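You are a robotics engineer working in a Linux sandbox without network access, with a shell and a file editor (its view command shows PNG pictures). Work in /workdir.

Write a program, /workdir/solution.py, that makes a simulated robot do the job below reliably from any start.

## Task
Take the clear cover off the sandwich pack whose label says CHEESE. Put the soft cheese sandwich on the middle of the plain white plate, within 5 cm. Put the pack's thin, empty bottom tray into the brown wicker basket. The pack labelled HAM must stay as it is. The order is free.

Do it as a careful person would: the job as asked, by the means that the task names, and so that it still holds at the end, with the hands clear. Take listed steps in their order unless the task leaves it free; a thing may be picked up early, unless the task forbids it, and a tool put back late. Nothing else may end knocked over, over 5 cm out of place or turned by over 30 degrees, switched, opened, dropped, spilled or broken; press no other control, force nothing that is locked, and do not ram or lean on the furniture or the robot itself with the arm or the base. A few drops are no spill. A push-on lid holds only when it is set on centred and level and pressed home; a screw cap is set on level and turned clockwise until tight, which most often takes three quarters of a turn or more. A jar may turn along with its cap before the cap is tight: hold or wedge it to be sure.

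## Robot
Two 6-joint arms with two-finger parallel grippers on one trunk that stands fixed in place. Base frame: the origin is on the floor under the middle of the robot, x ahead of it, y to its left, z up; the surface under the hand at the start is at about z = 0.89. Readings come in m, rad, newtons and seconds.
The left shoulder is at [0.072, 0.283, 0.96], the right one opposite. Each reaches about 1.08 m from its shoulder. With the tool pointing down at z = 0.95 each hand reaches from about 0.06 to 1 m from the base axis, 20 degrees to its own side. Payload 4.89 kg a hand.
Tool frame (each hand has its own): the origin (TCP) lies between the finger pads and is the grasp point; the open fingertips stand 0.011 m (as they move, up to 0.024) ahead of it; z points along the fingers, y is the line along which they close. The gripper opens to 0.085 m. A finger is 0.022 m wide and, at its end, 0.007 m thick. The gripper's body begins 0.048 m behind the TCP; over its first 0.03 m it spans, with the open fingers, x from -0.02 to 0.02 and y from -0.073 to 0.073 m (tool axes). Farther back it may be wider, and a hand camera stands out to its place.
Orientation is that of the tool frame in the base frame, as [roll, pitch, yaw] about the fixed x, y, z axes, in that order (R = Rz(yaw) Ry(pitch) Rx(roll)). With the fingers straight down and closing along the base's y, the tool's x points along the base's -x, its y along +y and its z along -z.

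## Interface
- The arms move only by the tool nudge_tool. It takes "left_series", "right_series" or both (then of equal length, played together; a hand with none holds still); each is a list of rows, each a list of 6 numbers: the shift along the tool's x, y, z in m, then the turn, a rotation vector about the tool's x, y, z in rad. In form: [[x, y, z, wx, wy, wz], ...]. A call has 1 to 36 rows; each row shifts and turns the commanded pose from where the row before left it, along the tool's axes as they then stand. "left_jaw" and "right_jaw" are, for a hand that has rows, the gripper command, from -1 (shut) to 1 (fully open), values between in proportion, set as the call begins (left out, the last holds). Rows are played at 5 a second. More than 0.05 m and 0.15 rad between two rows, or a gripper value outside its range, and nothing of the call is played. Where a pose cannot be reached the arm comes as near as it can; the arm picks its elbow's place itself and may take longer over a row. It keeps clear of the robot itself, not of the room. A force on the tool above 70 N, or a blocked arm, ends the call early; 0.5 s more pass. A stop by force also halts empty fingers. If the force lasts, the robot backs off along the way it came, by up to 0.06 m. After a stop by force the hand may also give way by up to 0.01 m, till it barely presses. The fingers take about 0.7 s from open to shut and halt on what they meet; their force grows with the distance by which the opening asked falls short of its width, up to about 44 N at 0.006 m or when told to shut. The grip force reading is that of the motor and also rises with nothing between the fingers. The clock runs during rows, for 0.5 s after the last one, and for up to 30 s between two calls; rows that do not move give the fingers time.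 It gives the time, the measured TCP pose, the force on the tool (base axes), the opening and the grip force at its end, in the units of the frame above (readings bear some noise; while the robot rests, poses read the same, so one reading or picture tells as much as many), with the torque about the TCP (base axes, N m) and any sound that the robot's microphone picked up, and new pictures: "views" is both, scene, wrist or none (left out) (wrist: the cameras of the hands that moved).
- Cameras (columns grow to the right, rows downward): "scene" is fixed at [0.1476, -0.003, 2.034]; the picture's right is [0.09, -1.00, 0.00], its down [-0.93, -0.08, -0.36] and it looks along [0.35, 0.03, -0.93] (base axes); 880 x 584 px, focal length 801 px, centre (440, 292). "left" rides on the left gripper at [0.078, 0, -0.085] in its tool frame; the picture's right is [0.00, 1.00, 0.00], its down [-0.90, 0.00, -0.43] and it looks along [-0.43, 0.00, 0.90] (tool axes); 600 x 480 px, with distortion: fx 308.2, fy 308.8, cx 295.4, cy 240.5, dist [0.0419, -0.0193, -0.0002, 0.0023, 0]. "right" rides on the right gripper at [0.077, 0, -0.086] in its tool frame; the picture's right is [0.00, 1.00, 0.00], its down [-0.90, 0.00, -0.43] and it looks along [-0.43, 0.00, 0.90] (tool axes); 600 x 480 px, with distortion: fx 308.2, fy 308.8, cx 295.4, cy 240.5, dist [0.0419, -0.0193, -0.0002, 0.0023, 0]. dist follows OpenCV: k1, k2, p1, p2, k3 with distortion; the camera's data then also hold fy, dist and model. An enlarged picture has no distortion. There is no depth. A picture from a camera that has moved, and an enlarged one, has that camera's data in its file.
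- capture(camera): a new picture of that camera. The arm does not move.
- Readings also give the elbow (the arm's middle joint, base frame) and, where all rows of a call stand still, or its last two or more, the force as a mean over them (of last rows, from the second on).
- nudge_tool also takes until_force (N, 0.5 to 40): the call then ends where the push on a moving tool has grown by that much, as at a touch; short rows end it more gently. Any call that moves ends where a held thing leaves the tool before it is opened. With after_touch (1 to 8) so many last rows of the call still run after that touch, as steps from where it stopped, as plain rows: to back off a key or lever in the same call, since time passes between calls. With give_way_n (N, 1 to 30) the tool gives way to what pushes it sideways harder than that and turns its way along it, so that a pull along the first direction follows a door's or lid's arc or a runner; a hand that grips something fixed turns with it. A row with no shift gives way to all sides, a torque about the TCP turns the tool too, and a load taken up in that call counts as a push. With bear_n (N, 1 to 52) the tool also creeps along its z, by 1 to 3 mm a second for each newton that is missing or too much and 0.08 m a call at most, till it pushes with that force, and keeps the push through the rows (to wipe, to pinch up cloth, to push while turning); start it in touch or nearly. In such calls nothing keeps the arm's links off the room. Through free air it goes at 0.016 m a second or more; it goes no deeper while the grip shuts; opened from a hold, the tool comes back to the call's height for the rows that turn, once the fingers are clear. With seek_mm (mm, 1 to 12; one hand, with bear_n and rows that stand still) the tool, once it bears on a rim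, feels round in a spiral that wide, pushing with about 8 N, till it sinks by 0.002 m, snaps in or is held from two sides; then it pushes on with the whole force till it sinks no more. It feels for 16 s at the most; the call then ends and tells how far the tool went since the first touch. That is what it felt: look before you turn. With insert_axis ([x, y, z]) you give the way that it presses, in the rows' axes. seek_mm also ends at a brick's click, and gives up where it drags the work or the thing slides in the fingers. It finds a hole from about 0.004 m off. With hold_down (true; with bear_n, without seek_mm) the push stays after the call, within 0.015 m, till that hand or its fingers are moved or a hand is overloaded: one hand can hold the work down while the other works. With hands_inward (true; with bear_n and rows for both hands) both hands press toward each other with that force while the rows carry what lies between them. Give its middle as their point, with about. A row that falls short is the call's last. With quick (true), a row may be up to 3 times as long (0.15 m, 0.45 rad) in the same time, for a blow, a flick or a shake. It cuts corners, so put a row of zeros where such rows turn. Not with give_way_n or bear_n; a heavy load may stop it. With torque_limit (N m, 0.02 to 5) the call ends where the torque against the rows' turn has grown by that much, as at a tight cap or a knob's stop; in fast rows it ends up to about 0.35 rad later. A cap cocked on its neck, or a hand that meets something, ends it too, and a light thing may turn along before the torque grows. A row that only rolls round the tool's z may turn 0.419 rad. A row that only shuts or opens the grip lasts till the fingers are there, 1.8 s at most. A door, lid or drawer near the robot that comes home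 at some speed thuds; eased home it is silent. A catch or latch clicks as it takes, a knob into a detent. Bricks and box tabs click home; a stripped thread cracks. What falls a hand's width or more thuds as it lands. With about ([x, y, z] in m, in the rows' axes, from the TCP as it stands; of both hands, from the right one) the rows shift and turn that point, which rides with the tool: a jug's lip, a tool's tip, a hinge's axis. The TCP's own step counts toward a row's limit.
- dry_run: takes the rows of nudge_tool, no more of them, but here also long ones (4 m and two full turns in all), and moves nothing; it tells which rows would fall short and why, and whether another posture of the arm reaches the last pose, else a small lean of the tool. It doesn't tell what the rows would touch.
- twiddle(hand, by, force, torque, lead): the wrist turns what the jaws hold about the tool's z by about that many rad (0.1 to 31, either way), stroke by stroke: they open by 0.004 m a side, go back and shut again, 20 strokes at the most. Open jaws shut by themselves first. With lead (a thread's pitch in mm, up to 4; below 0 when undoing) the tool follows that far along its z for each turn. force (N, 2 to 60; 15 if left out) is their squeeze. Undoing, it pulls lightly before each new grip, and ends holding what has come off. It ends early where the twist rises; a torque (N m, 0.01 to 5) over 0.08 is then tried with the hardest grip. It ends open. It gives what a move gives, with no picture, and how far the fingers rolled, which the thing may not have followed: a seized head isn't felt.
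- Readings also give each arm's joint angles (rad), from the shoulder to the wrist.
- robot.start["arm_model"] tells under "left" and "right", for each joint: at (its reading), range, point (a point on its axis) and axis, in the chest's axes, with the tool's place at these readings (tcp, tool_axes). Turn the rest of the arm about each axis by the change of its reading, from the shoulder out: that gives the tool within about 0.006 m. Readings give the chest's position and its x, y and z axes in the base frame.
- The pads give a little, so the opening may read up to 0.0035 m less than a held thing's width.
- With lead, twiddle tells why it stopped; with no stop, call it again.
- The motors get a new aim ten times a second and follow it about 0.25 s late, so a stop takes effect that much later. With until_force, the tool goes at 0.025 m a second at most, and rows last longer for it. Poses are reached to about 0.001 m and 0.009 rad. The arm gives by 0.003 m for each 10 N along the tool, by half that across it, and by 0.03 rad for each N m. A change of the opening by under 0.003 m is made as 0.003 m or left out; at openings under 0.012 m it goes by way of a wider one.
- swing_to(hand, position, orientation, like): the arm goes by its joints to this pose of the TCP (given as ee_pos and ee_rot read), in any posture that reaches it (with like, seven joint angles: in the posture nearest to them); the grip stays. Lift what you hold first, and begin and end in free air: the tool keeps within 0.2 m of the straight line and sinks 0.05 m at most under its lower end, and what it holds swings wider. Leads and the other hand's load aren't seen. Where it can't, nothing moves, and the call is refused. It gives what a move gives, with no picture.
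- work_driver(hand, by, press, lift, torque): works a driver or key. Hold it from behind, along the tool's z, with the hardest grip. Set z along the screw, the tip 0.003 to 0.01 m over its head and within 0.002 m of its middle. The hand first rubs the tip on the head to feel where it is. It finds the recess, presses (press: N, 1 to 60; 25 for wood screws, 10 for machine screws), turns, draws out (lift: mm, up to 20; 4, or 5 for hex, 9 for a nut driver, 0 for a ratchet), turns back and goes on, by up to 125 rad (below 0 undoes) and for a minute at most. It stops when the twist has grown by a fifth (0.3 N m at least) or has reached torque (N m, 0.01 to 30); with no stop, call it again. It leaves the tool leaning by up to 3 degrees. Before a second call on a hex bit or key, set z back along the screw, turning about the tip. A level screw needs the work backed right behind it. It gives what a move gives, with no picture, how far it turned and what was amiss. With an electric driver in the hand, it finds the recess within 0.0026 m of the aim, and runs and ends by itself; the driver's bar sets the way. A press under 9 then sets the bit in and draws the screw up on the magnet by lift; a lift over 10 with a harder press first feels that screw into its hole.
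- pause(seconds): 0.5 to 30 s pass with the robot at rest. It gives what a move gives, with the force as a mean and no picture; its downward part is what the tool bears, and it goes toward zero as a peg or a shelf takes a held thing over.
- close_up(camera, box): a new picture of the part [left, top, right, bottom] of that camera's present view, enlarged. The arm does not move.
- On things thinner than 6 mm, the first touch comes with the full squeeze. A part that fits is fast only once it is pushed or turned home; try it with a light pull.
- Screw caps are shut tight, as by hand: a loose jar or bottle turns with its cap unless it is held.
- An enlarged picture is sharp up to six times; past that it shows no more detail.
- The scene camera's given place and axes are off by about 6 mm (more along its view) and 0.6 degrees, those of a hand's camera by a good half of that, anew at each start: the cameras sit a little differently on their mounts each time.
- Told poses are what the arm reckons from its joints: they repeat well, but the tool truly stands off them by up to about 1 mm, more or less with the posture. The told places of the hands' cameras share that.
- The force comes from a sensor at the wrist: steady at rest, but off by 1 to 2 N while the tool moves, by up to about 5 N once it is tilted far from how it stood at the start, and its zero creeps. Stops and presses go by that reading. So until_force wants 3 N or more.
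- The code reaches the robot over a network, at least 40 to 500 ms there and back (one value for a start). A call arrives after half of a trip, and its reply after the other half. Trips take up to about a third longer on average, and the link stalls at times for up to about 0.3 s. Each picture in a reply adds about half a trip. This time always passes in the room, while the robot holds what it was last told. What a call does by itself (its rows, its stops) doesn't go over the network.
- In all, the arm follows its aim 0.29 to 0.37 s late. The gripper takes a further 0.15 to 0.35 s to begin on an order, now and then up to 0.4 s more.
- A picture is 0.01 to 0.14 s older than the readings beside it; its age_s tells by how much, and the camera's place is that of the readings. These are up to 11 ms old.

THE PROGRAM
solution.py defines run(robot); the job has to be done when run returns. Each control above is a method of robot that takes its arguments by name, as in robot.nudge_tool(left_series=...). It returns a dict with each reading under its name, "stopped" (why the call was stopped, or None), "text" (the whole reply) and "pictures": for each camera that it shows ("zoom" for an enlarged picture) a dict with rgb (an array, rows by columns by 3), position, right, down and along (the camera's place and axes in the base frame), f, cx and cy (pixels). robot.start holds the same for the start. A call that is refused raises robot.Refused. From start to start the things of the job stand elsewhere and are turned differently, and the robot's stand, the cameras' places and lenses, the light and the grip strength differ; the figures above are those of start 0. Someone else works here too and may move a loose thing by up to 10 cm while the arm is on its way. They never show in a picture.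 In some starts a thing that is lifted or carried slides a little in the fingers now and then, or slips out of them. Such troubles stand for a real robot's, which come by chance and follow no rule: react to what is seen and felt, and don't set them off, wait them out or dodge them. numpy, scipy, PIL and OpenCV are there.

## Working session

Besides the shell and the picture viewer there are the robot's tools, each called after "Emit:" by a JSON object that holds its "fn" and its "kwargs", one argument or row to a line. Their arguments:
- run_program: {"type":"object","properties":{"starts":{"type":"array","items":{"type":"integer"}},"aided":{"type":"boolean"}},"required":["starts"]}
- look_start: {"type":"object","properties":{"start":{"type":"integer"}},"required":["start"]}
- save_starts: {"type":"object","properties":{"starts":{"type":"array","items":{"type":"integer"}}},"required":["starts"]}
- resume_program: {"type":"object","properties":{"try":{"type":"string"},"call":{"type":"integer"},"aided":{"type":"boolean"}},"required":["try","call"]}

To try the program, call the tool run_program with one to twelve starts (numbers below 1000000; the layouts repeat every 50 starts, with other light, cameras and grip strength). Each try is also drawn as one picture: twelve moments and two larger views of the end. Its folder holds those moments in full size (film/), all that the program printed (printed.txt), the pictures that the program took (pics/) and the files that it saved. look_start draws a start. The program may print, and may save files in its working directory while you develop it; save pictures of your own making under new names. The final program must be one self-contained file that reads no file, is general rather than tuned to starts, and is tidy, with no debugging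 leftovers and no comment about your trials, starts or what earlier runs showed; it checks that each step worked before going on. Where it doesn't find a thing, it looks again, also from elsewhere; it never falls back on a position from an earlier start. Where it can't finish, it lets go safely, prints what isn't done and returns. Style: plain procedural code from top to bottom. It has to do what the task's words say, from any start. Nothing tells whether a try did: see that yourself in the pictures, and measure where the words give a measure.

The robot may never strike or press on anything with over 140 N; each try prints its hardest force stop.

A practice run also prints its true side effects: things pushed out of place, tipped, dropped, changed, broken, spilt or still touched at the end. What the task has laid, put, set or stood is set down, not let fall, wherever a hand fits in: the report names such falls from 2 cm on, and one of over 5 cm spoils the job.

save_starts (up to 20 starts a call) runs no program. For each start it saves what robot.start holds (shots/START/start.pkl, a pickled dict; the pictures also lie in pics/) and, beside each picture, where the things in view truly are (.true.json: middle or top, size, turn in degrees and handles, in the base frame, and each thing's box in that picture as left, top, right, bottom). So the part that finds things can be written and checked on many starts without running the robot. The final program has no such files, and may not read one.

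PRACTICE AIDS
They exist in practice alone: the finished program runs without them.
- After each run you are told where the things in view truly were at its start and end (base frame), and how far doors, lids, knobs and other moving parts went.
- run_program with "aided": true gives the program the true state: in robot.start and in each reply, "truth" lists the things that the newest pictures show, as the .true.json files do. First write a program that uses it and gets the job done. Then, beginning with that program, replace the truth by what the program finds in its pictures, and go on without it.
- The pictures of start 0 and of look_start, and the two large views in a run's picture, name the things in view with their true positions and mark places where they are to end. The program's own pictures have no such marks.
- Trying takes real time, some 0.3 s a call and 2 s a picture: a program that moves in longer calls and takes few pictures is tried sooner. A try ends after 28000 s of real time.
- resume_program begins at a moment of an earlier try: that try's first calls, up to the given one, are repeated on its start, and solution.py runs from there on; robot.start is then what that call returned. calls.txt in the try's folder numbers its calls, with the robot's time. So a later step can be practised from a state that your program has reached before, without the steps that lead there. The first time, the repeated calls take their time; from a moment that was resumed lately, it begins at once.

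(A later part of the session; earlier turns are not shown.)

```bash
cd /workdir; sed -n 1,520p prog.py
```

```text
"""Opens the CHEESE pack, puts the sandwich on the white plate and the empty tray into the wicker basket.

The cover is snapped onto a tray that is too flat to be held from above. So the pack is first set with one end
over the counter's edge, where the right hand takes the tray from the front while the left lifts the cover off.

A pose of a thing is (x, y, yaw in degrees, lift above where it would stand on the counter).
"""
from types import SimpleNamespace

import cv2
import numpy as np
from scipy.optimize import differential_evolution, minimize
from scipy.spatial.transform import Rotation

TOP = 0.89            # height of the counter
CLEAR = TOP + 0.15    # from this height on, a hand passes over the things of the job
OPEN = 0.085
OVERHANG = 0.048      # how far the tray's end sticks out over the edge while the cover is taken off
SHOULDER = {'left': np.array([0.06, 0.42, 0.96]), 'right': np.array([0.06, -0.42, 0.96])}
REST = {'left': (0.38, 0.48, 0), 'right': (0.38, -0.48, 0)}
OTHER = {'left': 'right', 'right': 'left'}
LOOKOUTS = {'left': [(0.50, 0.15, 0), (0.50, 0.35, 0), (0.45, 0.0, -20), (0.58, 0.20, 0)],
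            'right': [(0.50, -0.15, 0), (0.55, -0.35, 0), (0.42, -0.05, 20), (0.62, -0.20, 0)]}
LEVEL_POSTURE = [0.56, -0.24, 0.0, 2.13, 0.32, -1.87, 0.0]
DOWN_POSTURE = [0.4, 0.0, 0.0, 1.5, 1.5, 1.57, 0.4]
MIDDLE = np.array([0.64, -0.02])
SWING_POINT = np.array([0.45, -0.12, 1.15])


# ------------------------------------------------------------------ shapes

def heading(yaw):
    return np.array([np.cos(np.radians(yaw)), np.sin(np.radians(yaw))])


def nearest_yaw(yaw, to=0.0):
    """Of the two opposite headings of a line, the one nearer to the given heading."""
    return (yaw - to + 90) % 180 - 90 + to


def apart(a, b):
    return float(np.hypot(a[0] - b[0], a[1] - b[1]))


def same_pose(a, b, shift=0.004, turn=3):
    return apart(a, b) < shift and abs(nearest_yaw(a[2] - b[2])) < turn


def ahead(at, distance):
    return at + np.r_[heading(at[2]) * distance, 0, 0]


def place(points, at):
    """Points of a thing's own frame, in the base frame."""
    c, s = heading(at[2])
    out = np.array(points, float)
    out[..., :2] = out[..., :2] @ np.array([[c, s], [-s, c]]) + np.asarray(at[:2])
    out[..., 2:] += at[3]
    return out


def box_outline(length, width, corner, z, tab=0):
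    """Rows of x, y, z and the inward normal along the sides of a level rectangle, but for where a pull tab may be."""
    rows = []
    for side in (-1, 1):
        rows += [(x, side * width / 2, z, 0, -side) for x in np.linspace(-1, 1, 18) * (length / 2 - corner)]
        rows += [(side * length / 2, y, z, -side, 0) for y in np.linspace(side, -side, 12)[tab:] * (width / 2 - corner)]
    return np.array(rows)


def round_outline(radius, z):
    rays = np.array([heading(angle) for angle in range(0, 360, 6)])
    return np.c_[rays * radius, np.full(len(rays), z), -rays]


# Each kind of thing: its footprint (half length, half width, rounding), the hand's height for looking at it,
# the picture layer that its outline shows in, and for those that are picked up, the grip's height and width.
COVER = SimpleNamespace(name='cover', size=(0.088, 0.038, 0), view=TOP + 0.18, grip=TOP + 0.053, width=0.066,
                        outline=box_outline(0.168, 0.076, 0.003, TOP + 0.001, tab=4), layer='pale', step=0.002,
                        contrast=0.15, good=0.68)
TRAY = SimpleNamespace(name='tray', size=(0.081, 0.035, 0), view=TOP + 0.16, grip=TOP + 0.0175, width=0.070,
                       outline=box_outline(0.162, 0.070, 0.008, TOP + 0.008), layer='pale', step=0.002,
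                       contrast=0.12, good=0.72)
BASKET = SimpleNamespace(name='basket', size=(0.110, 0.069, 0.025), view=TOP + 0.26,
                         outline=box_outline(0.270, 0.188, 0.025, TOP + 0.091), layer='warm', step=0.003,
                         contrast=0.15, good=0.78)
PLATE = SimpleNamespace(name='plate', size=(0, 0, 0.1), view=TOP + 0.20, outline=round_outline(0.099, TOP + 0.019),
                        layer='light', step=0.003, contrast=0.3, good=0.62)
SANDWICH = SimpleNamespace(name='sandwich', size=(0.063, 0.026, 0), view=TOP + 0.16, grip=TOP + 0.035, good=0.78)
BREAD = [(side * x, z) for side in (-1, 1) for x, z in ((0.063, 0.0), (0.063, 0.006), (0.008, 0.056))]
STANDING = np.array([(x, y, TOP + z) for x, z in BREAD for y in (-0.0245, 0.0245)])
HAND = [complex(x, y) for x in (-0.02, 0.02) for y in (-0.073, 0, 0.073)]    # the open hand, seen from above
FLANGE = np.array([point for side in (-1, 1) for share in np.linspace(-1, 1, 15)    # the band round the cover's foot
                   for point in ((0.0815 * share, 0.0355 * side, 0), (0.0815 * side, 0.0355 * share, 0))])
TRAY_HEIGHT = 0.009
PLATE_FLOOR = 0.0115
BASKET_FLOOR = 0.007


# ------------------------------------------------------------------ pictures

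def camera_axes(pic):
    return np.array([pic['right'], pic['down'], pic['along']], float).T


def picture(job, camera, reply):
    """A camera's picture with its colour cast and mounting offset taken out, and the layers that things show in."""
    pic = reply['pictures'][camera]
    logs = np.log(cv2.GaussianBlur(pic['rgb'].astype(np.float32), (0, 0), 0.8) + 6)
    red, green, blue = np.moveaxis(logs, 2, 0)
    if camera not in job.cast:
        job.cast[camera] = [float(np.percentile(colour - blue, 30)) for colour in (red, green)]
    warm, yellow = red - blue - job.cast[camera][0], green - blue - job.cast[camera][1]
    return dict(pic, position=pic['position'] + camera_axes(pic) @ job.mount[camera],
                gap=job.now.get(camera + '_finger_gap'), light=green, warm=warm,
                brown=np.minimum(warm, 2.2 * yellow), pale=blue - 1.2 * warm)


def project(pic, points):
    """Pixels of base-frame points, and whether each is in view and not behind the fingers."""
    rel = (np.asarray(points, float) - pic['position']) @ camera_axes(pic)
    depth = np.maximum(rel[..., 2], 1e-3)
    x, y = rel[..., 0] / depth, rel[..., 1] / depth
    seen = depth > 0.01
    if pic['gap'] is not None:
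        between = (np.abs(x) < pic['gap'] / 0.25 - 0.035) & (y < 0.62)
        beside = (np.abs(x) > pic['gap'] / 0.25 + 0.04 + 1.1 * y) & (y < 0.36)
        seen &= (y < 0.11) | between | beside
    if 'dist' in pic:
        k1, k2, p1, p2, k3 = pic['dist']
        r = np.minimum(x * x + y * y, 2.5)
        gain = 1 + r * (k1 + r * (k2 + r * k3))
        x, y = (x * gain + 2 * p1 * x * y + p2 * (r + 2 * x * x),
                y * gain + 2 * p2 * x * y + p1 * (r + 2 * y * y))
    u, v = pic['cx'] + pic['f'] * x, pic['cy'] + pic.get('fy', pic['f']) * y
    rows, cols = pic['rgb'].shape[:2]
    seen &= (u > 2) & (u < cols - 3) & (v > 2) & (v < rows - 3)
    return np.stack([u, v], -1).astype(np.float32), seen


def sample(pic, layer, points):
    """A layer's values at a table of base-frame points, and which of them are in view."""
    pixels, seen = project(pic, points)
    return cv2.remap(pic[layer], pixels, None, cv2.INTER_LINEAR, borderMode=cv2.BORDER_REPLICATE), seen


def level_grid(centre, z, cells, step):
    """A square table of points at height z; rows run along x, columns along y."""
    ticks = np.arange(-cells, cells + 1) * step
    x, y = np.meshgrid(centre[0] + ticks, centre[1] + ticks, indexing='ij')
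    return np.dstack([x, y, np.full_like(x, z)])


def settle(cost, start, scale):
    """The numbers near start with the least cost; scale is the size of a first step in each."""
    n = len(start)
    found = minimize(lambda change: cost(start + change * scale) + 0.02 * change @ change, np.zeros(n),
                     method='Nelder-Mead',
                     options=dict(initial_simplex=np.r_[np.zeros((1, n)), np.eye(n)], xatol=0.03, fatol=0.01))
    return start + found.x * scale


def across_outline(pic, kind, at, depths):
    """The kind's layer at these depths inside each point of its outline, and which points are in view."""
    inward = np.c_[kind.outline[:, 3:], np.zeros(len(kind.outline))]
    values, seen = sample(pic, kind.layer, place([kind.outline[:, :3] + depth * inward for depth in depths], at))
    return values, seen.all(0)


def rises(pic, kind, at):
    """How much the kind's layer rises across each seen point of its outline (1: a clear edge)."""
    values, seen = across_outline(pic, kind, at, kind.step * np.array([1.2, 0.6, -0.6, -1.2]))
    return (values[:2] - values[2:]).mean(0)[seen] / kind.contrast


def misfit(pic, kind, at):
    return -np.tanh(rises(pic, kind, at) / 3).sum()


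def fit_outline(pic, kind, guess):
    """The pose near the guess that fits best, how well the seen part fits (up to 1), and the share that is seen."""
    at = settle(lambda at: misfit(pic, kind, at), np.array(guess, float),
                np.array([kind.step, kind.step, 0 if kind is PLATE else 1, 2 * kind.step]))
    rise = rises(pic, kind, at)
    return at, np.tanh(rise).sum() / max(len(rise), 1), len(rise) / len(kind.outline)


def rough_outline(pic, kind, centre, reach, coarse, skip):
    """Of every heading and every place within reach of the centre, the one where edges follow the outline best."""
    step = kind.step * coarse
    near = int(reach / step)
    far = near + int(np.hypot(*kind.outline[:, :2].T).max() / step) + 2
    grid = level_grid(centre, kind.outline[0, 2] + centre[3], far, step)
    image, seen = sample(pic, kind.layer, grid)
    if skip is not None:
        seen &= distance_to(COVER, skip, grid) > 0.004
    gx, gy = np.gradient(cv2.GaussianBlur(image, (0, 0), 1.0))
    scale = seen / np.sqrt(gx * gx + gy * gy + (0.2 * kind.contrast) ** 2)
    gx, gy = gx * scale, gy * scale
    best, guess = -np.inf, None
    for yaw in [0] if kind is PLATE else range(-90, 90, 3):
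        cells = np.rint(place(kind.outline[:, :2], (0, 0, yaw, 0)) / step).astype(int) + far - near
        total = np.zeros((2 * near + 1, 2 * near + 1), np.float32)
        for (i, j), (nx, ny) in zip(cells, place(kind.outline[:, 3:], (0, 0, yaw, 0)).tolist()):
            window = np.s_[i:i + 2 * near + 1, j:j + 2 * near + 1]
            match = gx[window] * nx + gy[window] * ny
            total += match * match * match
        if total.max() > best:
            cell = np.array(np.unravel_index(total.argmax(), total.shape))
            best, guess = total.max(), np.r_[centre[:2] + (cell - near) * step, yaw, centre[3]]
    return guess


def scan_outline(pic, kind, centre, reach, coarse=1.0, skip=None):
    """Like fit_outline, for a thing that is only known to be within reach of the centre and at about its height."""
    starts = [rough_outline(pic, kind, centre + (0, 0, 0, lift), reach, coarse, skip) for lift in (0, -0.009, 0.009)]
    return min((fit_outline(pic, kind, start) for start in starts), key=lambda found: misfit(pic, kind, found[0]))


def brown_patches(pic, grid, level):
    """The brown or orange patches on a level grid, as masks, and which of its points are in view."""
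    brown, seen = sample(pic, 'brown', grid)
    mask = ((cv2.GaussianBlur(brown, (0, 0), 1.0) > level) & seen).astype(np.uint8)
    mask = cv2.morphologyEx(mask, cv2.MORPH_OPEN, np.ones((3, 3), np.uint8))
    count, labels = cv2.connectedComponents(cv2.morphologyEx(mask, cv2.MORPH_CLOSE, np.ones((5, 5), np.uint8)))
    return [labels == k for k in range(1, count)], seen


def fit_sandwich(pic, centre, reach):
    """The pose at which a sandwich covers an orange patch best, and their overlap (up to 1)."""
    step, z, eye = 0.0015, TOP + 0.03, pic['position']
    grid = level_grid(centre, z, int((reach + 0.08) / step), step)
    patches, seen = brown_patches(pic, grid, 0.5)

    def overlap(at, patch):
        rays = place(STANDING, np.r_[at, centre[3]]) - eye
        shadow = (eye[:2] + rays[:, :2] * (z - eye[2]) / rays[:, 2:] - grid[0, 0, :2]) / step
        hull = cv2.convexHull(np.int32(shadow[:, ::-1] * 16))
        mask = (cv2.fillConvexPoly(np.zeros(patch.shape, np.uint8), hull, 1, shift=4) > 0) & seen
        hidden = max(0.7 * cv2.contourArea(hull) / 16 ** 2 - np.count_nonzero(mask), 0)
        return np.count_nonzero(mask & patch) / (np.count_nonzero(mask | patch) + hidden)

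    found = [(centre, 0.0)]
    for patch in patches:
        if 0.002 < patch.sum() * step ** 2 < 0.02:
            starts = [np.r_[grid[patch][:, :2].mean(0), yaw] for yaw in range(-90, 90, 10)] + [centre[:3]]
            at = settle(lambda at: -100 * overlap(at, patch), max(starts, key=lambda at: overlap(at, patch)),
                        np.array([0.004, 0.004, 4]))
            found.append((np.r_[at, centre[3]], overlap(at, patch)))
    return max(found, key=lambda fit: fit[1] - apart(fit[0], centre))


def has_flange(pic, at):
    """Whether the outline at this pose is the cover's whitish band rather than the tray's evenly clear face."""
    values, seen = across_outline(pic, TRAY, at, (0.001, 0.002, 0.003, 0.008, 0.010))
    return seen.any() and np.median((values[:3].max(0) - values[3:].mean(0))[seen]) > 0.3


def is_plain(pic, at):
    """Whether the plate at this pose has one colour all round, but for what the sandwich may hide."""
    warm, seen = across_outline(pic, SimpleNamespace(outline=PLATE.outline, layer='warm'), at, (0.009, 0.016, 0.024))
    return seen.any() and np.mean(np.abs(warm[:, seen] - np.median(warm[:, seen])) < 0.12) > 0.69


def spot(pic, kind, centre, reach, coarse=1.0):
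    """The pose of the thing of this kind within reach of the centre, or None."""
    if kind is SANDWICH:
        at, fit = fit_sandwich(pic, centre, reach)
        return at if fit > kind.good else None
    at, fit, seen = scan_outline(pic, kind, centre, reach, coarse)
    if kind is TRAY and has_flange(pic, at):
        at, fit, seen = scan_outline(pic, kind, centre, reach, coarse, skip=at)
    if fit < kind.good or seen < 0.35 or abs(at[3] - centre[3]) > 0.035 or (kind is PLATE and not is_plain(pic, at)):
        return None
    return at


def fit_loose_cover(pic, pack):
    """The middle and the turn of the flange of a cover that lies on the open pack at any slant, and how well it fits."""
    band = np.minimum(cv2.morphologyEx(pic['pale'], cv2.MORPH_TOPHAT, np.ones((13, 13))), 0.5)
    pic = dict(pic, band=cv2.GaussianBlur(band, (0, 0), 1.5) + cv2.GaussianBlur(band, (0, 0), 5))

    def flanges(poses):
        points = FLANGE @ Rotation.from_euler('xyz', poses[3:].T, degrees=True).as_matrix().transpose(0, 2, 1)
        return points + np.c_[poses[:2].T, poses[2] - points[..., 2].min(1)][:, None]

    def cost(poses):
        values, seen = sample(pic, 'band', flanges(poses))
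        return -np.where(seen, values, 0.25).mean(1)

    def search(x):
        bounds = [(x - 0.03, x + 0.03), (pack[1] - 0.07, pack[1] + 0.07), (TOP, TOP + 0.012),
                  (-45, 45), (-10, 35), (-25, 25)]
        return differential_evolution(cost, bounds, strategy='rand1bin', maxiter=200, popsize=50, tol=0, seed=0,
                                      mutation=(0.3, 0.8), recombination=0.9, polish=False, updating='deferred',
                                      vectorized=True)

    best = min((search(pack[0] + shift) for shift in (0.01, 0.055, 0.1, 0.145)), key=lambda found: found.fun)
    return flanges(best.x[:, None])[0].mean(0), Rotation.from_euler('xyz', best.x[3:], degrees=True), -best.fun


def sightings(pic, kind, centre, reach):
    """Rough poses near the centre at which a picture from afar may show a thing of this kind, the nearest first."""
    lift = TRAY_HEIGHT if kind is COVER else 0.0
    centre = np.r_[centre[:2], 0, lift]
    found = []
    if kind in (BASKET, SANDWICH, COVER):
        step = 0.004
        grid = level_grid(centre, TOP + 0.05, int((reach + 0.15) / step), step)
        least, most = (0.012, 0.08) if kind is BASKET else (0.0006, 0.012)
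        found = [np.r_[grid[patch][:, :2].mean(0), 0, lift] for patch in brown_patches(pic, grid, 0.42)[0]
                 if least < patch.sum() * step ** 2 < most]
    if kind is COVER:
        fits = [scan_outline(pic, kind, at, 0.07, coarse=1.5) for at in found]
        found = [at for at, fit, seen in fits if fit * seen > 0.55]
    if kind in (PLATE, TRAY, COVER):
        found.append(spot(pic, kind, centre, reach, coarse=2 if kind is PLATE else 1.25))
    found = [np.r_[at[:3], lift] for at in found if at is not None and apart(at, centre) < reach and 0.3 < at[0] < 1.05]
    return sorted(found, key=lambda at: apart(at, centre))


def read_label(pic, at):
    """The word that heads the label of the pack at this pose, or None."""
    step = 0.0004
    down, across = np.meshgrid(np.arange(0.025, 0.075, step), np.arange(0.03, -0.03, -step), indexing='ij')
    slope = np.dstack([-0.70 * down, across, TOP + 0.080 - 0.71 * down])
    ends = [sample(pic, 'rgb', place(slope, at + (0, 0, turn, 0)))[0][..., 2] for turn in (0, 180)]
    scores = {None: 0.68}
    for word, width in (('CHEESE', 84), ('HAM', 52)):
        ink = cv2.putText(np.zeros((80, 400), np.uint8), word, (10, 60), cv2.FONT_HERSHEY_SIMPLEX, 2, 255, 8)
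        x, y, w, h = cv2.boundingRect(ink)
        ink = cv2.resize(ink[y:y + h, x:x + w], (width, 16), interpolation=cv2.INTER_AREA)
        ink = cv2.GaussianBlur(np.pad(ink, ((4, 2), ((94 - width) // 2,) * 2)), (0, 0), 1.3)
        scores[word] = max(cv2.matchTemplate(end, 255 - ink, cv2.TM_CCOEFF_NORMED).max() for end in ends)
    return max(scores, key=scores.get)


def spot_edge(pic):
    """The x at which the plain floor gives way to the veined counter top, or None."""
    grid = level_grid(pic['position'], TOP, 150, 0.0015)
    warm, seen = sample(pic, 'warm', grid)
    warm = cv2.GaussianBlur(warm, (0, 0), 1.5)
    count = seen.sum(1)
    veins = (np.minimum(np.abs(warm - cv2.blur(warm, (41, 1))), 0.06) * seen).sum(1) / np.maximum(count, 1)
    row = max((i for i in range(12, len(veins) - 24) if count[i - 12] > 100),
              key=lambda i: veins[i:i + 24].mean() - veins[i - 12:i].mean(), default=None)
    if row is None or veins[row:row + 24].mean() < 2 * veins[row - 12:row].mean():
        return None
    gx, gy = np.gradient(cv2.GaussianBlur(sample(pic, 'light', grid)[0], (0, 0), 1.0))
    line = (gx * gx / (gx * gx + gy * gy + 0.015 ** 2) * seen).sum(1)
    return grid[row - 4 + np.argmax(line[row - 4:row + 5]), 0, 0]


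def shows_tray_inside(pic, basket):
    """Whether a tray-sized pale patch lies within the basket's rim while the rim itself is bare."""
    step = 0.002
    grid = level_grid(basket, BASKET.outline[0, 2], 85, step)
    warm, seen = sample(pic, 'warm', grid)
    depth = -distance_to(BASKET, basket, grid)
    rim = seen & (depth > 0.004) & (depth < 0.010)
    pale = cv2.GaussianBlur(warm, (0, 0), 1.5) < 0.55 * np.median(warm[rim])
    return np.sum(pale & seen & (depth > 0.012)) * step ** 2 > 0.002 and pale[rim].mean() < 0.04


# ------------------------------------------------------------------ room on the counter

def distance_to(kind, at, points):
    """How far points lie outside a thing's footprint (below 0: inside)."""
    local = (points[..., 0] - at[0] + 1j * (points[..., 1] - at[1])) * np.exp(-1j * np.radians(at[2]))
    x, y = np.abs(local.real) - kind.size[0], np.abs(local.imag) - kind.size[1]
    return np.hypot(np.maximum(x, 0), np.maximum(y, 0)) + np.minimum(np.maximum(x, y), 0) - kind.size[2]


def lack_of_room(job, body, poses, others, margin):
    """By how much a body (its points as x + iy) at each of these poses is nearer to the others than the margin."""
    points = poses[..., :1] + 1j * poses[..., 1:2] + np.exp(1j * np.radians(poses[..., 2:3])) * np.array(body)
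    points = np.stack([points.real, points.imag], -1)
    return sum(np.maximum(margin - distance_to(other, job.at[other.name], points).min(-1), 0) for other in others)


def crowding(job, kind, poses, others):
    """By how much a gripped thing at each of these poses lacks room from the others and from the edge."""
    body = [complex(x * kind.size[0], y * kind.size[1]) for x in (-1, -0.5, 0, 0.5, 1) for y in (-1, 0, 1)]
    return lack_of_room(job, body + HAND, poses, others, 0.022) + np.maximum(job.edge + 0.025 - poses[..., 0], 0)


def out_of_reach(hand, poses):
    return np.maximum(np.hypot(poses[..., 0] - SHOULDER[hand][0], poses[..., 1] - SHOULDER[hand][1]) - 0.85, 0)


def poses_around(at, reach, step):
    grid = level_grid(at, at[2], int(reach / step), step).reshape(-1, 3)
    return np.c_[grid, np.zeros(len(grid))]


def via_point(job, hand, kind, start, goal, others):
    """The pose by way of which a thing goes low over the counter from start to goal, short and with room."""
    vias = poses_around((start + goal) / 2, 0.2, 0.02)
    shares = np.linspace(0, 1, 12)[:, None, None]
    cost = 10 * out_of_reach(hand, vias)
    for end in (start, goal):
        length = np.hypot(*(vias - end)[:, :2].T)
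        cost += length * (1 + 0.2 * length + 200 * crowding(job, kind, end + shares * (vias - end), others).mean(0))
    return vias[np.argmin(cost)]


# ------------------------------------------------------------------ moving

def tool_pose(job, hand):
    return np.array(job.now[hand + '_ee_pos']), Rotation.from_euler('xyz', job.now[hand + '_ee_rot'])


def upright(yaw):
    """The tool pointing down, with its camera looking along this heading."""
    return Rotation.from_euler('yz', [180, yaw], degrees=True)


def level(yaw):
    """The tool pointing along this heading, with its camera on top."""
    return Rotation.from_euler('yz', [270, yaw + 180], degrees=True)


def above(hand, at, z):
    """The tool's pose over a thing: upright, or leaning outward as far as the arm's reach asks."""
    position = np.array([at[0], at[1], z])
    out = position - SHOULDER[hand]
    axis = np.array([out[1], -out[0], 0]) / np.hypot(*out[:2])
    for lean in np.radians(np.arange(40)):
        rotation = Rotation.from_rotvec(axis * lean) * upright(at[2])
        wrist = out - rotation.apply([0, 0, 0.242])
        span = np.sqrt(max(wrist[:2] @ wrist[:2] - 0.127 ** 2, 0))
        if np.hypot(span - 0.1 * np.cos(lean), wrist[2] - 0.1 * np.sin(lean)) < 0.80:
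            break
    return position, rotation


def move(job, hand, poses, pace=0.04, **options):
    """Takes the tool through the poses in straight lines; tells whether it got there without a stop."""
    position, rotation = tool_pose(job, hand)
    rows = []
    for goal, goal_rotation in poses:
        turn = (rotation.inv() * goal_rotation).as_rotvec()
        count = int(max(np.linalg.norm(goal - position) / pace, np.linalg.norm(turn) / 0.14)) + 1
        for _ in range(count):
            rows.append(np.r_[rotation.inv().apply(goal - position) / count, turn / count].tolist())
            rotation = rotation * Rotation.from_rotvec(turn / count)
        position = goal
    if 'views' in options:
        rows.append([0.0] * 6)
    for first in range(0, len(rows), 36):
        job.now = job.robot.nudge_tool(**{hand + '_series': rows[first:first + 36]}, **options)
        if job.now['stopped']:
            return False
    return np.linalg.norm(tool_pose(job, hand)[0] - position) < 0.008


def set_jaws(job, hand, opening, wait=1):
    job.now = job.robot.nudge_tool(**{hand + '_series': [[0.0] * 6] * wait, hand + '_jaw': opening / OPEN * 2 - 1})


def holds(job, hand):
    return job.now[hand + '_grasp_force'] > 1.2 and 'left the tool' not in (job.now['stopped'] or '')


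def under_hand(job, hand, lift=0.0):
    position, rotation = tool_pose(job, hand)
    back = rotation.apply([1, 0, 0])
    return np.array([position[0], position[1], np.degrees(np.arctan2(-back[1], -back[0])), lift])


def travel(job, hand, at, z, **options):
    """Takes the hand over a place, rising clear of the things on the counter first."""
    low = tool_pose(job, hand)[0][2] < CLEAR - 0.005
    rise = [above(hand, under_hand(job, hand), CLEAR)] if low else []
    return move(job, hand, rise + [above(hand, at, z)], **options)


def rest(job, hand):
    travel(job, hand, REST[hand], TOP + 0.26)


def view_from(job, hand, at, z):
    travel(job, hand, at, z, views='wrist')
    return picture(job, hand, job.now)


def lower(job, hand, at, z, slack, pace=0.005, **options):
    """Lowers the tool till it touches or is at z; tells whether it came within slack of z."""
    for _ in range(2):
        move(job, hand, [above(hand, at, z)], pace, until_force=3.5, **options)
        if tool_pose(job, hand)[0][2] < z + slack:
            return True
        if 'left the tool' in (job.now['stopped'] or ''):
            break
    return False


# ------------------------------------------------------------------ finding things

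def close_in(job, hand, kind, guess):
    """Looks at a thing from above till two looks agree. Returns its pose, or None."""
    misses = 0
    for _ in range(7):
        guess = np.r_[guess[:2], nearest_yaw(guess[2], 0.2 * under_hand(job, hand)[2]), guess[3]]
        back = 0.035 if kind is BASKET else 0.0
        job.view = view_from(job, hand, ahead(guess, -back), kind.view + 0.05 * misses * (kind is not BASKET))
        at = spot(job.view, kind, guess, 0.14 + 0.04 * misses)
        if at is None:
            misses += 1
            if misses > 1:
                break
        elif same_pose(at, guess):
            return np.r_[at[:2], nearest_yaw(at[2], guess[2]), at[3]]
        else:
            guess = np.r_[at[:3], guess[3]]
    return None


def overviews(job, hand):
    """Pictures of the counter from ever new places."""
```

```bash
cd /workdir; sed -n 520,1100p prog.py
```

```text
    """Pictures of the counter from ever new places."""
    yield from job.first_views
    for lookout in LOOKOUTS[hand]:
        yield view_from(job, hand, lookout, TOP + 0.27)
        yield picture(job, 'scene', job.robot.capture(camera='scene'))


def guesses(job, hand, kind):
    """Places where a thing may be: where it was last, then wherever it is sighted round there or, at first, anywhere."""
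    last = job.at.get(kind.name)
    if last is not None:
        yield last
    for pic in overviews(job, hand):
        for at in sightings(pic, kind, MIDDLE, 0.6) if last is None else sightings(pic, kind, last, 0.3):
            if out_of_reach(hand, at) < 0.15 and apart(at, job.now[OTHER[hand] + '_ee_pos']) > 0.2:
                yield at


def locate(job, hand, kind):
    """Finds a thing, notes its pose and leaves the hand above it. Returns the pose, or None."""
    for guess in guesses(job, hand, kind):
        at = close_in(job, hand, kind, guess)
        if at is not None:
            job.at[kind.name] = np.r_[at[:3], guess[3]]
            return at
    print(f'The {kind.name} is nowhere to be seen.')
    return None


def note_moved(job, pic):
    """Updates the plate's and the basket's poses where a picture shows that they have been moved."""
    for kind in (PLATE, BASKET):
        _, fit, seen = fit_outline(pic, kind, job.at[kind.name])
        at = spot(pic, kind, job.at[kind.name], 0.11) if fit < 0.6 or seen < 0.2 else None
        if at is not None:
            job.at[kind.name] = np.r_[at[:3], 0]


def calibrate(job, hand, kind, at, lift):
    """Finds how the hand's camera sits on its mount, from two turned views of a thing of known height."""
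    rows, seen_at = [], []
    for turn in (-50, 50):
        pic = view_from(job, hand, (at[0], at[1], at[2] + turn), kind.view)
        found = spot(pic, kind, at, 0.03)
        if found is None:
            return False
        rows.append(np.c_[np.eye(3)[:, :2], -camera_axes(pic)])
        seen_at += [found[0], found[1], found[3] - lift]
    solved, left_over = np.linalg.lstsq(np.vstack(rows), seen_at, rcond=None)[:2]
    still = spot(view_from(job, hand, at, kind.view), kind, at, 0.03)
    if still is None or apart(still, at) > 0.003 or left_over[0] > 0.004 ** 2:
        return False
    job.mount[hand] += solved[2:]
    return True


def find_cheese_pack(job):
    """Reads the labels of the packs, the nearest first. Returns the hand that is over the CHEESE pack, or None."""
    others = []
    for hand in ('right', 'left'):
        for guess in guesses(job, hand, COVER):
            if all(apart(guess, other) > 0.07 for other in others):
                at = close_in(job, hand, COVER, guess)
                word = None if at is None else read_label(job.view, at)
                if word == 'CHEESE':
                    job.at['cover'] = np.r_[at[:3], TRAY_HEIGHT]
                    return hand
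                if word is not None:
                    others.append(at)
        rest(job, hand)
    print('No pack labelled CHEESE is to be seen.')
    return None


def find_edge(job):
    """The x of the counter's front edge, measured with the camera right over it, or None."""
    for x, y in ((0.45, -0.14), (0.38, -0.20), (0.52, -0.08), (0.32, -0.14)):
        rough = spot_edge(view_from(job, 'right', (x, y, 0), TOP + 0.26))
        if rough is not None:
            edge = spot_edge(view_from(job, 'right', (rough + 0.088, y, 0), CLEAR))
            if edge is not None and abs(edge - rough) < 0.03:
                return edge
    print("The counter's edge is not to be seen.")
    return None


def survey(job):
    """Finds the things of the job and the counter's edge, and calibrates both hand cameras on the way."""
    job.first_views = [picture(job, camera, job.now) for camera in ('scene', 'right', 'left')]
    rest(job, 'left')
    hand = find_cheese_pack(job)
    if hand is None:
        return False
    if hand == 'left':
        rest(job, 'left')
    for _ in range(3):
        at = locate(job, 'right', COVER)
        if at is None or calibrate(job, 'right', COVER, at, TRAY_HEIGHT):
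            break
    job.edge = find_edge(job)
    if job.edge is None or locate(job, 'right', BASKET) is None:
        return False
    rest(job, 'right')
    for _ in range(3):
        at = locate(job, 'left', PLATE)
        if at is None or calibrate(job, 'left', PLATE, at, 0.0):
            break
    rest(job, 'left')
    job.first_views = []
    job.home = job.at['cover']
    return 'plate' in job.at


# ------------------------------------------------------------------ picking up and setting down

def still_there(job, hand, kind, at):
    """Whether the hand's newest picture shows the thing at this pose."""
    pic = picture(job, hand, job.now)
    if kind is SANDWICH:
        found, fit = fit_sandwich(pic, at, 0.03)
        return fit > kind.good - 0.1 and same_pose(found, at, 0.016, 10)
    start = min(poses_around(at, 0.005, 0.0015) + (0, 0, 0, at[3]), key=lambda pose: misfit(pic, kind, pose))
    found, fit, _ = fit_outline(pic, kind, start)
    return fit > kind.good and same_pose(found, at, 0.008, 5)


def squeeze_gently(job, hand):
    """Closes the fingers in small steps till they hold a soft thing, well short of denting it."""
    for opening in np.arange(0.056, 0.03, -0.0032):
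        set_jaws(job, hand, opening, wait=2)
        if job.now[hand + '_grasp_force'] > 2.8:
            return True
    return False


def grasp(job, hand, kind, at, back=0.0, deeper=0.0):
    """Grips a thing that lies under the hand, this far behind its middle; tells whether the hand holds it."""
    hold, z = ahead(at, -back), kind.grip + at[3]
    near = z + (0.048 if kind is COVER else 0.04)
    ready = move(job, hand, [above(hand, hold, near)], 0.03, views='wrist') and still_there(job, hand, kind, at)
    if ready and kind is COVER:
        ready = lower(job, hand, hold, z, 0.004)
    elif ready:
        ready = lower(job, hand, hold, z - deeper, deeper + 0.003, views='wrist') and still_there(job, hand, kind, at)
    if not ready:
        return False
    if kind is SANDWICH:
        gripped = squeeze_gently(job, hand)
    else:
        set_jaws(job, hand, kind.width - 0.006)
        gripped = abs(job.now[hand + '_finger_gap'] - kind.width) < 0.003 and holds(job, hand)
    if not gripped:
        set_jaws(job, hand, OPEN)
    return gripped


def carry(job, hand, stops, **options):
    """Carries the held thing through (pose, height) stops; tells whether the hand still holds it."""
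    move(job, hand, [above(hand, at, z) for at, z in stops], 0.035, **options)
    return holds(job, hand)


def release(job, hand, kind, lift=0.0, opening=OPEN):
    """Opens the hand, notes where the thing should now be, and rises clear of it."""
    job.at[kind.name] = under_hand(job, hand, lift)
    set_jaws(job, hand, opening)
    move(job, hand, [above(hand, job.at[kind.name], max(CLEAR, tool_pose(job, hand)[0][2]))], 0.025)
    if opening < OPEN:
        set_jaws(job, hand, OPEN)


# ------------------------------------------------------------------ the cover

def edge_pose(job):
    """Where the pack is to stand for opening: one end over the edge, clear of plate and basket."""
    poses = np.array([(job.edge - OVERHANG + TRAY.size[0], y, 0, TRAY_HEIGHT) for y in np.arange(-0.19, -0.02, 0.01)])
    return poses[np.argmin(20 * crowding(job, COVER, poses, (PLATE, BASKET)) + np.abs(poses[:, 1] - job.home[1]))]


def bring_pack_to_edge(job):
    """Sets the shut pack at the edge with the right hand. Returns its pose there, or None."""
    for _ in range(7):
        pack = locate(job, 'right', COVER)
        if pack is None:
            break
        pack[3] = TRAY_HEIGHT
        note_moved(job, job.view)
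        goal = edge_pose(job)
        overhang = job.edge - ahead(pack, -TRAY.size[0])[0]
        if abs(overhang - OVERHANG - 0.002) < 0.008 and same_pose(pack, goal, 0.025, 6):
            return pack
        goal[2] = nearest_yaw(goal[2], pack[2])
        via = via_point(job, 'right', COVER, pack, goal, (PLATE, BASKET))
        if grasp(job, 'right', COVER, pack):
            z = COVER.grip + TRAY_HEIGHT
            if carry(job, 'right', [(pack, z + 0.008), (via, z + 0.008), (goal, z + 0.008)]):
                lower(job, 'right', goal, z, 0.01, 0.003)
            release(job, 'right', COVER, TRAY_HEIGHT)
    return None


def swing(job, angles, posture):
    """Turns the right hand by its joints to this roll, pitch and yaw (in degrees)."""
    job.now = job.robot.swing_to(hand='right', position=SWING_POINT.tolist(), orientation=np.radians(angles).tolist(),
                                 like=posture)


def at_tray_end(pack, depth, z=TOP - 0.004):
    """The level right hand's pose with its grasp point this deep past the tray's free end."""
    return np.r_[ahead(pack, depth - TRAY.size[0])[:2], z], level(pack[2])


def reach_for_tray_end(job, pack):
    """Turns the right hand level and puts its open fingers round the tray's end, below the cover's flange."""
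    move(job, 'right', [(SWING_POINT, upright(0))])
    swing(job, (180, -90, pack[2]), LEVEL_POSTURE)
    job.level_at = pack
    if not move(job, 'right', [at_tray_end(pack, -0.035, CLEAR), at_tray_end(pack, -0.035)], 0.03):
        return False
    if move(job, 'right', [at_tray_end(pack, 0.008)], 0.005, until_force=4):
        return True
    return apart(tool_pose(job, 'right')[0], at_tray_end(pack, 0.008)[0]) < 0.008


def withdraw_from_tray_end(job):
    """Backs the level right hand off the tray and turns it down again."""
    if job.level_at is not None:
        pack, job.level_at = job.level_at, None
        if job.now['right_finger_gap'] < OPEN - 0.004:
            set_jaws(job, 'right', OPEN)
        move(job, 'right', [at_tray_end(pack, -0.035, job.now['right_ee_pos'][2]), at_tray_end(pack, -0.035, CLEAR),
                            (SWING_POINT, level(pack[2]))], 0.03)
        swing(job, (180, 0, 180), DOWN_POSTURE)
        rest(job, 'right')


def unsnap(job, pack):
    """With the cover in the left hand, grips the tray's end and parts the two; tells whether they came apart."""
    def on_tray():
        return abs(job.now['right_finger_gap'] - TRAY.width) < 0.003 and job.now['right_grasp_force'] > 5

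    set_jaws(job, 'right', TRAY.width - 0.004)
    parted = on_tray()
    if parted:
        parted = move(job, 'left', [above('left', pack, COVER.grip + TRAY_HEIGHT + 0.012)], 0.005, until_force=35)
        parted = 'pop' in job.now['text'] or (parted and on_tray() and holds(job, 'left'))
    set_jaws(job, 'right', OPEN)
    return parted


def cover_spot(job):
    """A free place for the cover, as near as can be to where the pack stood."""
    poses = poses_around(job.home, 0.2, 0.01)
    cost = 30 * (crowding(job, COVER, poses, (PLATE, BASKET, TRAY)) + out_of_reach('left', poses))
    return poses[np.argmin(cost + np.hypot(*(poses - job.home)[:, :2].T))]


def set_cover_aside(job, hand):
    """Carries the loose cover to a free place; tells whether it is then seen to stand clear of the tray."""
    goal, high = cover_spot(job), COVER.grip + TRAY_HEIGHT + 0.072
    if carry(job, hand, [(under_hand(job, hand), high), (goal, high), (goal, COVER.grip + 0.02)]):
        lower(job, hand, goal, COVER.grip - 0.001, 0.015, 0.004)
    release(job, hand, COVER)
    cover = close_in(job, hand, COVER, job.at['cover'])
    if cover is None:
        return False
    job.at['cover'] = cover * (1, 1, 1, 0)
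    return distance_to(TRAY, job.at['tray'], place(FLANGE, cover)).min() > 0


def grasp_slanted_cover(job, middle, turn):
    """Grips a cover that lies aslant and lifts it off what it leans on; tells whether the right hand holds it."""
    def over(height, lift=0.0):
        return middle + turn.apply([0, 0, height]) + (0, 0, lift), turn * upright(0)

    grip = COVER.grip - TOP
    if move(job, 'right', [over(grip + 0.05, 0.04), over(grip + 0.05)], 0.02):
        move(job, 'right', [over(grip)], 0.005, until_force=3.5)
        if np.linalg.norm(tool_pose(job, 'right')[0] - over(grip)[0]) < 0.006:
            set_jaws(job, 'right', COVER.width - 0.006)
            if holds(job, 'right') and move(job, 'right', [over(grip, 0.06)], 0.02):
                return True
            set_jaws(job, 'right', OPEN)
    move(job, 'right', [over(grip + 0.05, 0.04)], 0.02)
    return False


def clear_fallen_cover(job, pack):
    """Deals with a cover that has slipped from the hand; tells whether the sandwich then stands free of it."""
    guess = ahead(pack, 0.07)
    for _ in range(6):
        middle, turn, fit = fit_loose_cover(view_from(job, 'right', guess, TOP + 0.19), pack)
        sure = fit > 0.53 and apart(middle, guess) < 0.015
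        guess = np.r_[middle[:2], 0, 0]
        if sure and apart(middle, pack) < 0.012:
            job.at['cover'] = pack
            return False
        if sure and grasp_slanted_cover(job, middle, turn) and set_cover_aside(job, 'right'):
            return True
    return close_in(job, 'right', SANDWICH, pack) is not None


def take_cover_off(job):
    for _ in range(5):
        pack = bring_pack_to_edge(job)
        if pack is None:
            return False
        job.at['tray'], job.at['sandwich'] = pack * (1, 1, 1, 0), pack
        parted = done = False
        if reach_for_tray_end(job, pack):
            seen = close_in(job, 'left', COVER, pack)
            note_moved(job, job.view)
            if seen is not None and same_pose(seen, pack, 0.007) and grasp(job, 'left', COVER, pack):
                parted = unsnap(job, pack)
                if parted:
                    done = set_cover_aside(job, 'left')
                else:
                    lower(job, 'left', pack, COVER.grip + TRAY_HEIGHT, 0.01, 0.004)
                    release(job, 'left', COVER, TRAY_HEIGHT)
        rest(job, 'left')
        withdraw_from_tray_end(job)
        if parted and not done:
            done = clear_fallen_cover(job, pack)
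            rest(job, 'right')
        if done:
            return True
    return False


# ------------------------------------------------------------------ the sandwich

def support_height(job, at):
    """How high above the counter the sandwich stands, or has to be gripped, at this place."""
    if distance_to(TRAY, job.at['tray'], at) < 0:
        return TRAY_HEIGHT
    return PLATE_FLOOR if distance_to(PLATE, job.at['plate'], at) < 0.06 else 0.0


def put_sandwich_on_plate(job):
    for _ in range(7):
        plate = locate(job, 'left', PLATE)
        sandwich = None if plate is None else locate(job, 'left', SANDWICH)
        if sandwich is None:
            return False
        if apart(sandwich, plate) < 0.03:
            return True
        sandwich[3] = support_height(job, sandwich)
        goal, high = np.r_[plate[:2], sandwich[2], 0], SANDWICH.grip + 0.036
        via = via_point(job, 'left', SANDWICH, sandwich, goal, (COVER, BASKET))
        if grasp(job, 'left', SANDWICH, sandwich):
            stops = [(sandwich, high), (via, high), (goal, high)]
            for _ in range(3):
                if not carry(job, 'left', stops, views='wrist'):
                    break
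                plate = spot(picture(job, 'left', job.now), PLATE, goal, 0.12)
                if plate is None or apart(plate, goal) < 0.012:
                    break
                goal = np.r_[plate[:2], goal[2:]]
                stops = [(goal, high)]
            if holds(job, 'left'):
                lower(job, 'left', goal, SANDWICH.grip + PLATE_FLOOR - 0.002, 0.015, 0.003)
            release(job, 'left', SANDWICH, PLATE_FLOOR, opening=0.075)
    return False


# ------------------------------------------------------------------ the tray

def rising_spot(job, tray, basket):
    """Where the tray is raised on its way to the basket: well back from the edge and with room round it."""
    poses = poses_around(tray, 0.2, 0.01)
    shares = np.linspace(0.2, 1, 5)[:, None, None]
    lack = crowding(job, TRAY, tray + shares * (poses - tray), (COVER, BASKET, PLATE)).mean(0)
    way = np.hypot(*(poses - tray)[:, :2].T) * 1.2 + np.hypot(*(poses - basket)[:, :2].T)
    return poses[np.argmin(way + 30 * lack + 5 * np.maximum(job.edge + 0.09 - poses[:, 0], 0))]


def tray_hold(job, tray):
    """How far behind its middle and how much deeper the tray is gripped, or None where the hand has no room.

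    An end that sticks out over the edge gives the safest hold, for there the fingers reach down past the tray.
    """
    end = TRAY.size[0] - 0.02
    if place([(0.011 - end, -0.05), (0.011 - end, 0.05)], tray)[:, 0].max() < job.edge - 0.003:
        return end, 0.015
    for back in (0.0, end, -end):
        if lack_of_room(job, HAND, ahead(tray, -back), (BASKET, COVER), 0.008) == 0:
            return back, 0.0
    return None


def push_tray_free(job, tray):
    """With the shut fingers, pushes a tray that lies hard by something along its length into the open."""
    def finger_at(at, length):
        return np.r_[ahead(at, -np.sign(length) * (TRAY.size[0] + 0.025))[:2], nearest_yaw(at[2] + 90), 0]

    def cost(length):
        goal = ahead(tray, length)
        lack = lack_of_room(job, HAND, finger_at(tray, length), (BASKET, COVER), 0.005)
        return 30 * (lack + crowding(job, TRAY, goal, (BASKET, COVER, PLATE))) + abs(length) + apart(goal, job.home)

    set_jaws(job, 'right', 0)
    for length in sorted((min(way * np.arange(0.04, 0.25, 0.02), key=cost) for way in (1, -1)), key=cost):
        start, z = finger_at(tray, length), TOP + 0.026
        if travel(job, 'right', start, CLEAR) and lower(job, 'right', start, z, 0.003):
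            job.at['tray'] = ahead(tray, length)
            end = finger_at(ahead(tray, length + np.sign(length) * 0.018), length)
            move(job, 'right', [above('right', end, z)], 0.005, until_force=5)
            break
    travel(job, 'right', under_hand(job, 'right'), CLEAR)
    set_jaws(job, 'right', OPEN)


def lower_tray_into_basket(job, basket, back):
    """With the tray over the basket, follows the basket if it has been moved and sets the tray on its floor."""
    for _ in range(5):
        seen, hold = spot(picture(job, 'right', job.now), BASKET, basket, 0.12), ahead(basket, -back)
        if seen is not None and same_pose(seen, basket, 0.008, 3):
            if (carry(job, 'right', [(hold, TRAY.grip + 0.112)], views='wrist') and
                    still_there(job, 'right', BASKET, basket) and
                    lower(job, 'right', hold, TRAY.grip + BASKET_FLOOR - 0.003, 0.018)):
                return
            stops = [(under_hand(job, 'right'), TOP + 0.18), (hold, TOP + 0.18)]
        elif seen is not None:
            basket = job.at['basket'] = np.r_[seen[:2], nearest_yaw(seen[2], basket[2]), 0]
            stops = [(ahead(basket, -back), TOP + 0.18)]
        else:
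            stops = [(ahead(basket, -0.035), BASKET.view)]
        if not holds(job, 'right') or not carry(job, 'right', stops, views='wrist'):
            return
    if carry(job, 'right', [(ahead(basket, -back), TOP + 0.18)]):
        lower(job, 'right', ahead(basket, -back), TRAY.grip, 0.02)


def put_tray_in_basket(job):
    for _ in range(9):
        basket = locate(job, 'right', BASKET)
        if basket is None:
            return False
        if shows_tray_inside(job.view, basket):
            return True
        tray = locate(job, 'right', TRAY)
        if tray is None:
            return False
        tray[3] = basket[3] = 0.0
        basket[2] = nearest_yaw(basket[2], 0.2 * tray[2])
        note_moved(job, job.view)
        rise, hold = rising_spot(job, tray, basket), tray_hold(job, tray)
        if hold is None:
            push_tray_free(job, tray)
        elif grasp(job, 'right', TRAY, tray, *hold):
            stops = [(tray, TRAY.grip + 0.012), (rise, TRAY.grip + 0.012), (rise, CLEAR), (basket, TOP + 0.18)]
            if carry(job, 'right', [(ahead(at, -hold[0]), z) for at, z in stops], views='wrist'):
                lower_tray_into_basket(job, basket, hold[0])
            release(job, 'right', TRAY, opening=0.080)
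    return False


# ------------------------------------------------------------------ the job

def clear_hands(job):
    """Sets down whatever is still held and takes both hands away from the things."""
    if job.level_at is not None:
        set_jaws(job, 'right', OPEN)
    for hand in ('left', 'right'):
        if hand == 'right':
            withdraw_from_tray_end(job)
        if job.now[hand + '_finger_gap'] < OPEN - 0.004:
            if holds(job, hand):
                lower(job, hand, under_hand(job, hand), TRAY.grip, 1.0)
            set_jaws(job, hand, OPEN)
        rest(job, hand)


def run(robot):
    job = SimpleNamespace(robot=robot, now=robot.start, at={}, cast={}, level_at=None,
                          mount={camera: np.zeros(3) for camera in ('scene', 'left', 'right')})
    to_do = ['take the cover off the CHEESE pack', 'put the sandwich on the plate', 'put the tray into the basket']
    try:
        if survey(job) and take_cover_off(job):
            to_do.pop(0)
            if put_sandwich_on_plate(job):
                to_do.pop(0)
                rest(job, 'left')
                if put_tray_in_basket(job):
                    to_do.pop(0)
    except robot.Refused as refusal:
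        print('The robot refused a call:', refusal)
    clear_hands(job)
    print('Not done: ' + '; '.join(to_do) + '.' if to_do else 'The job is done.')
```

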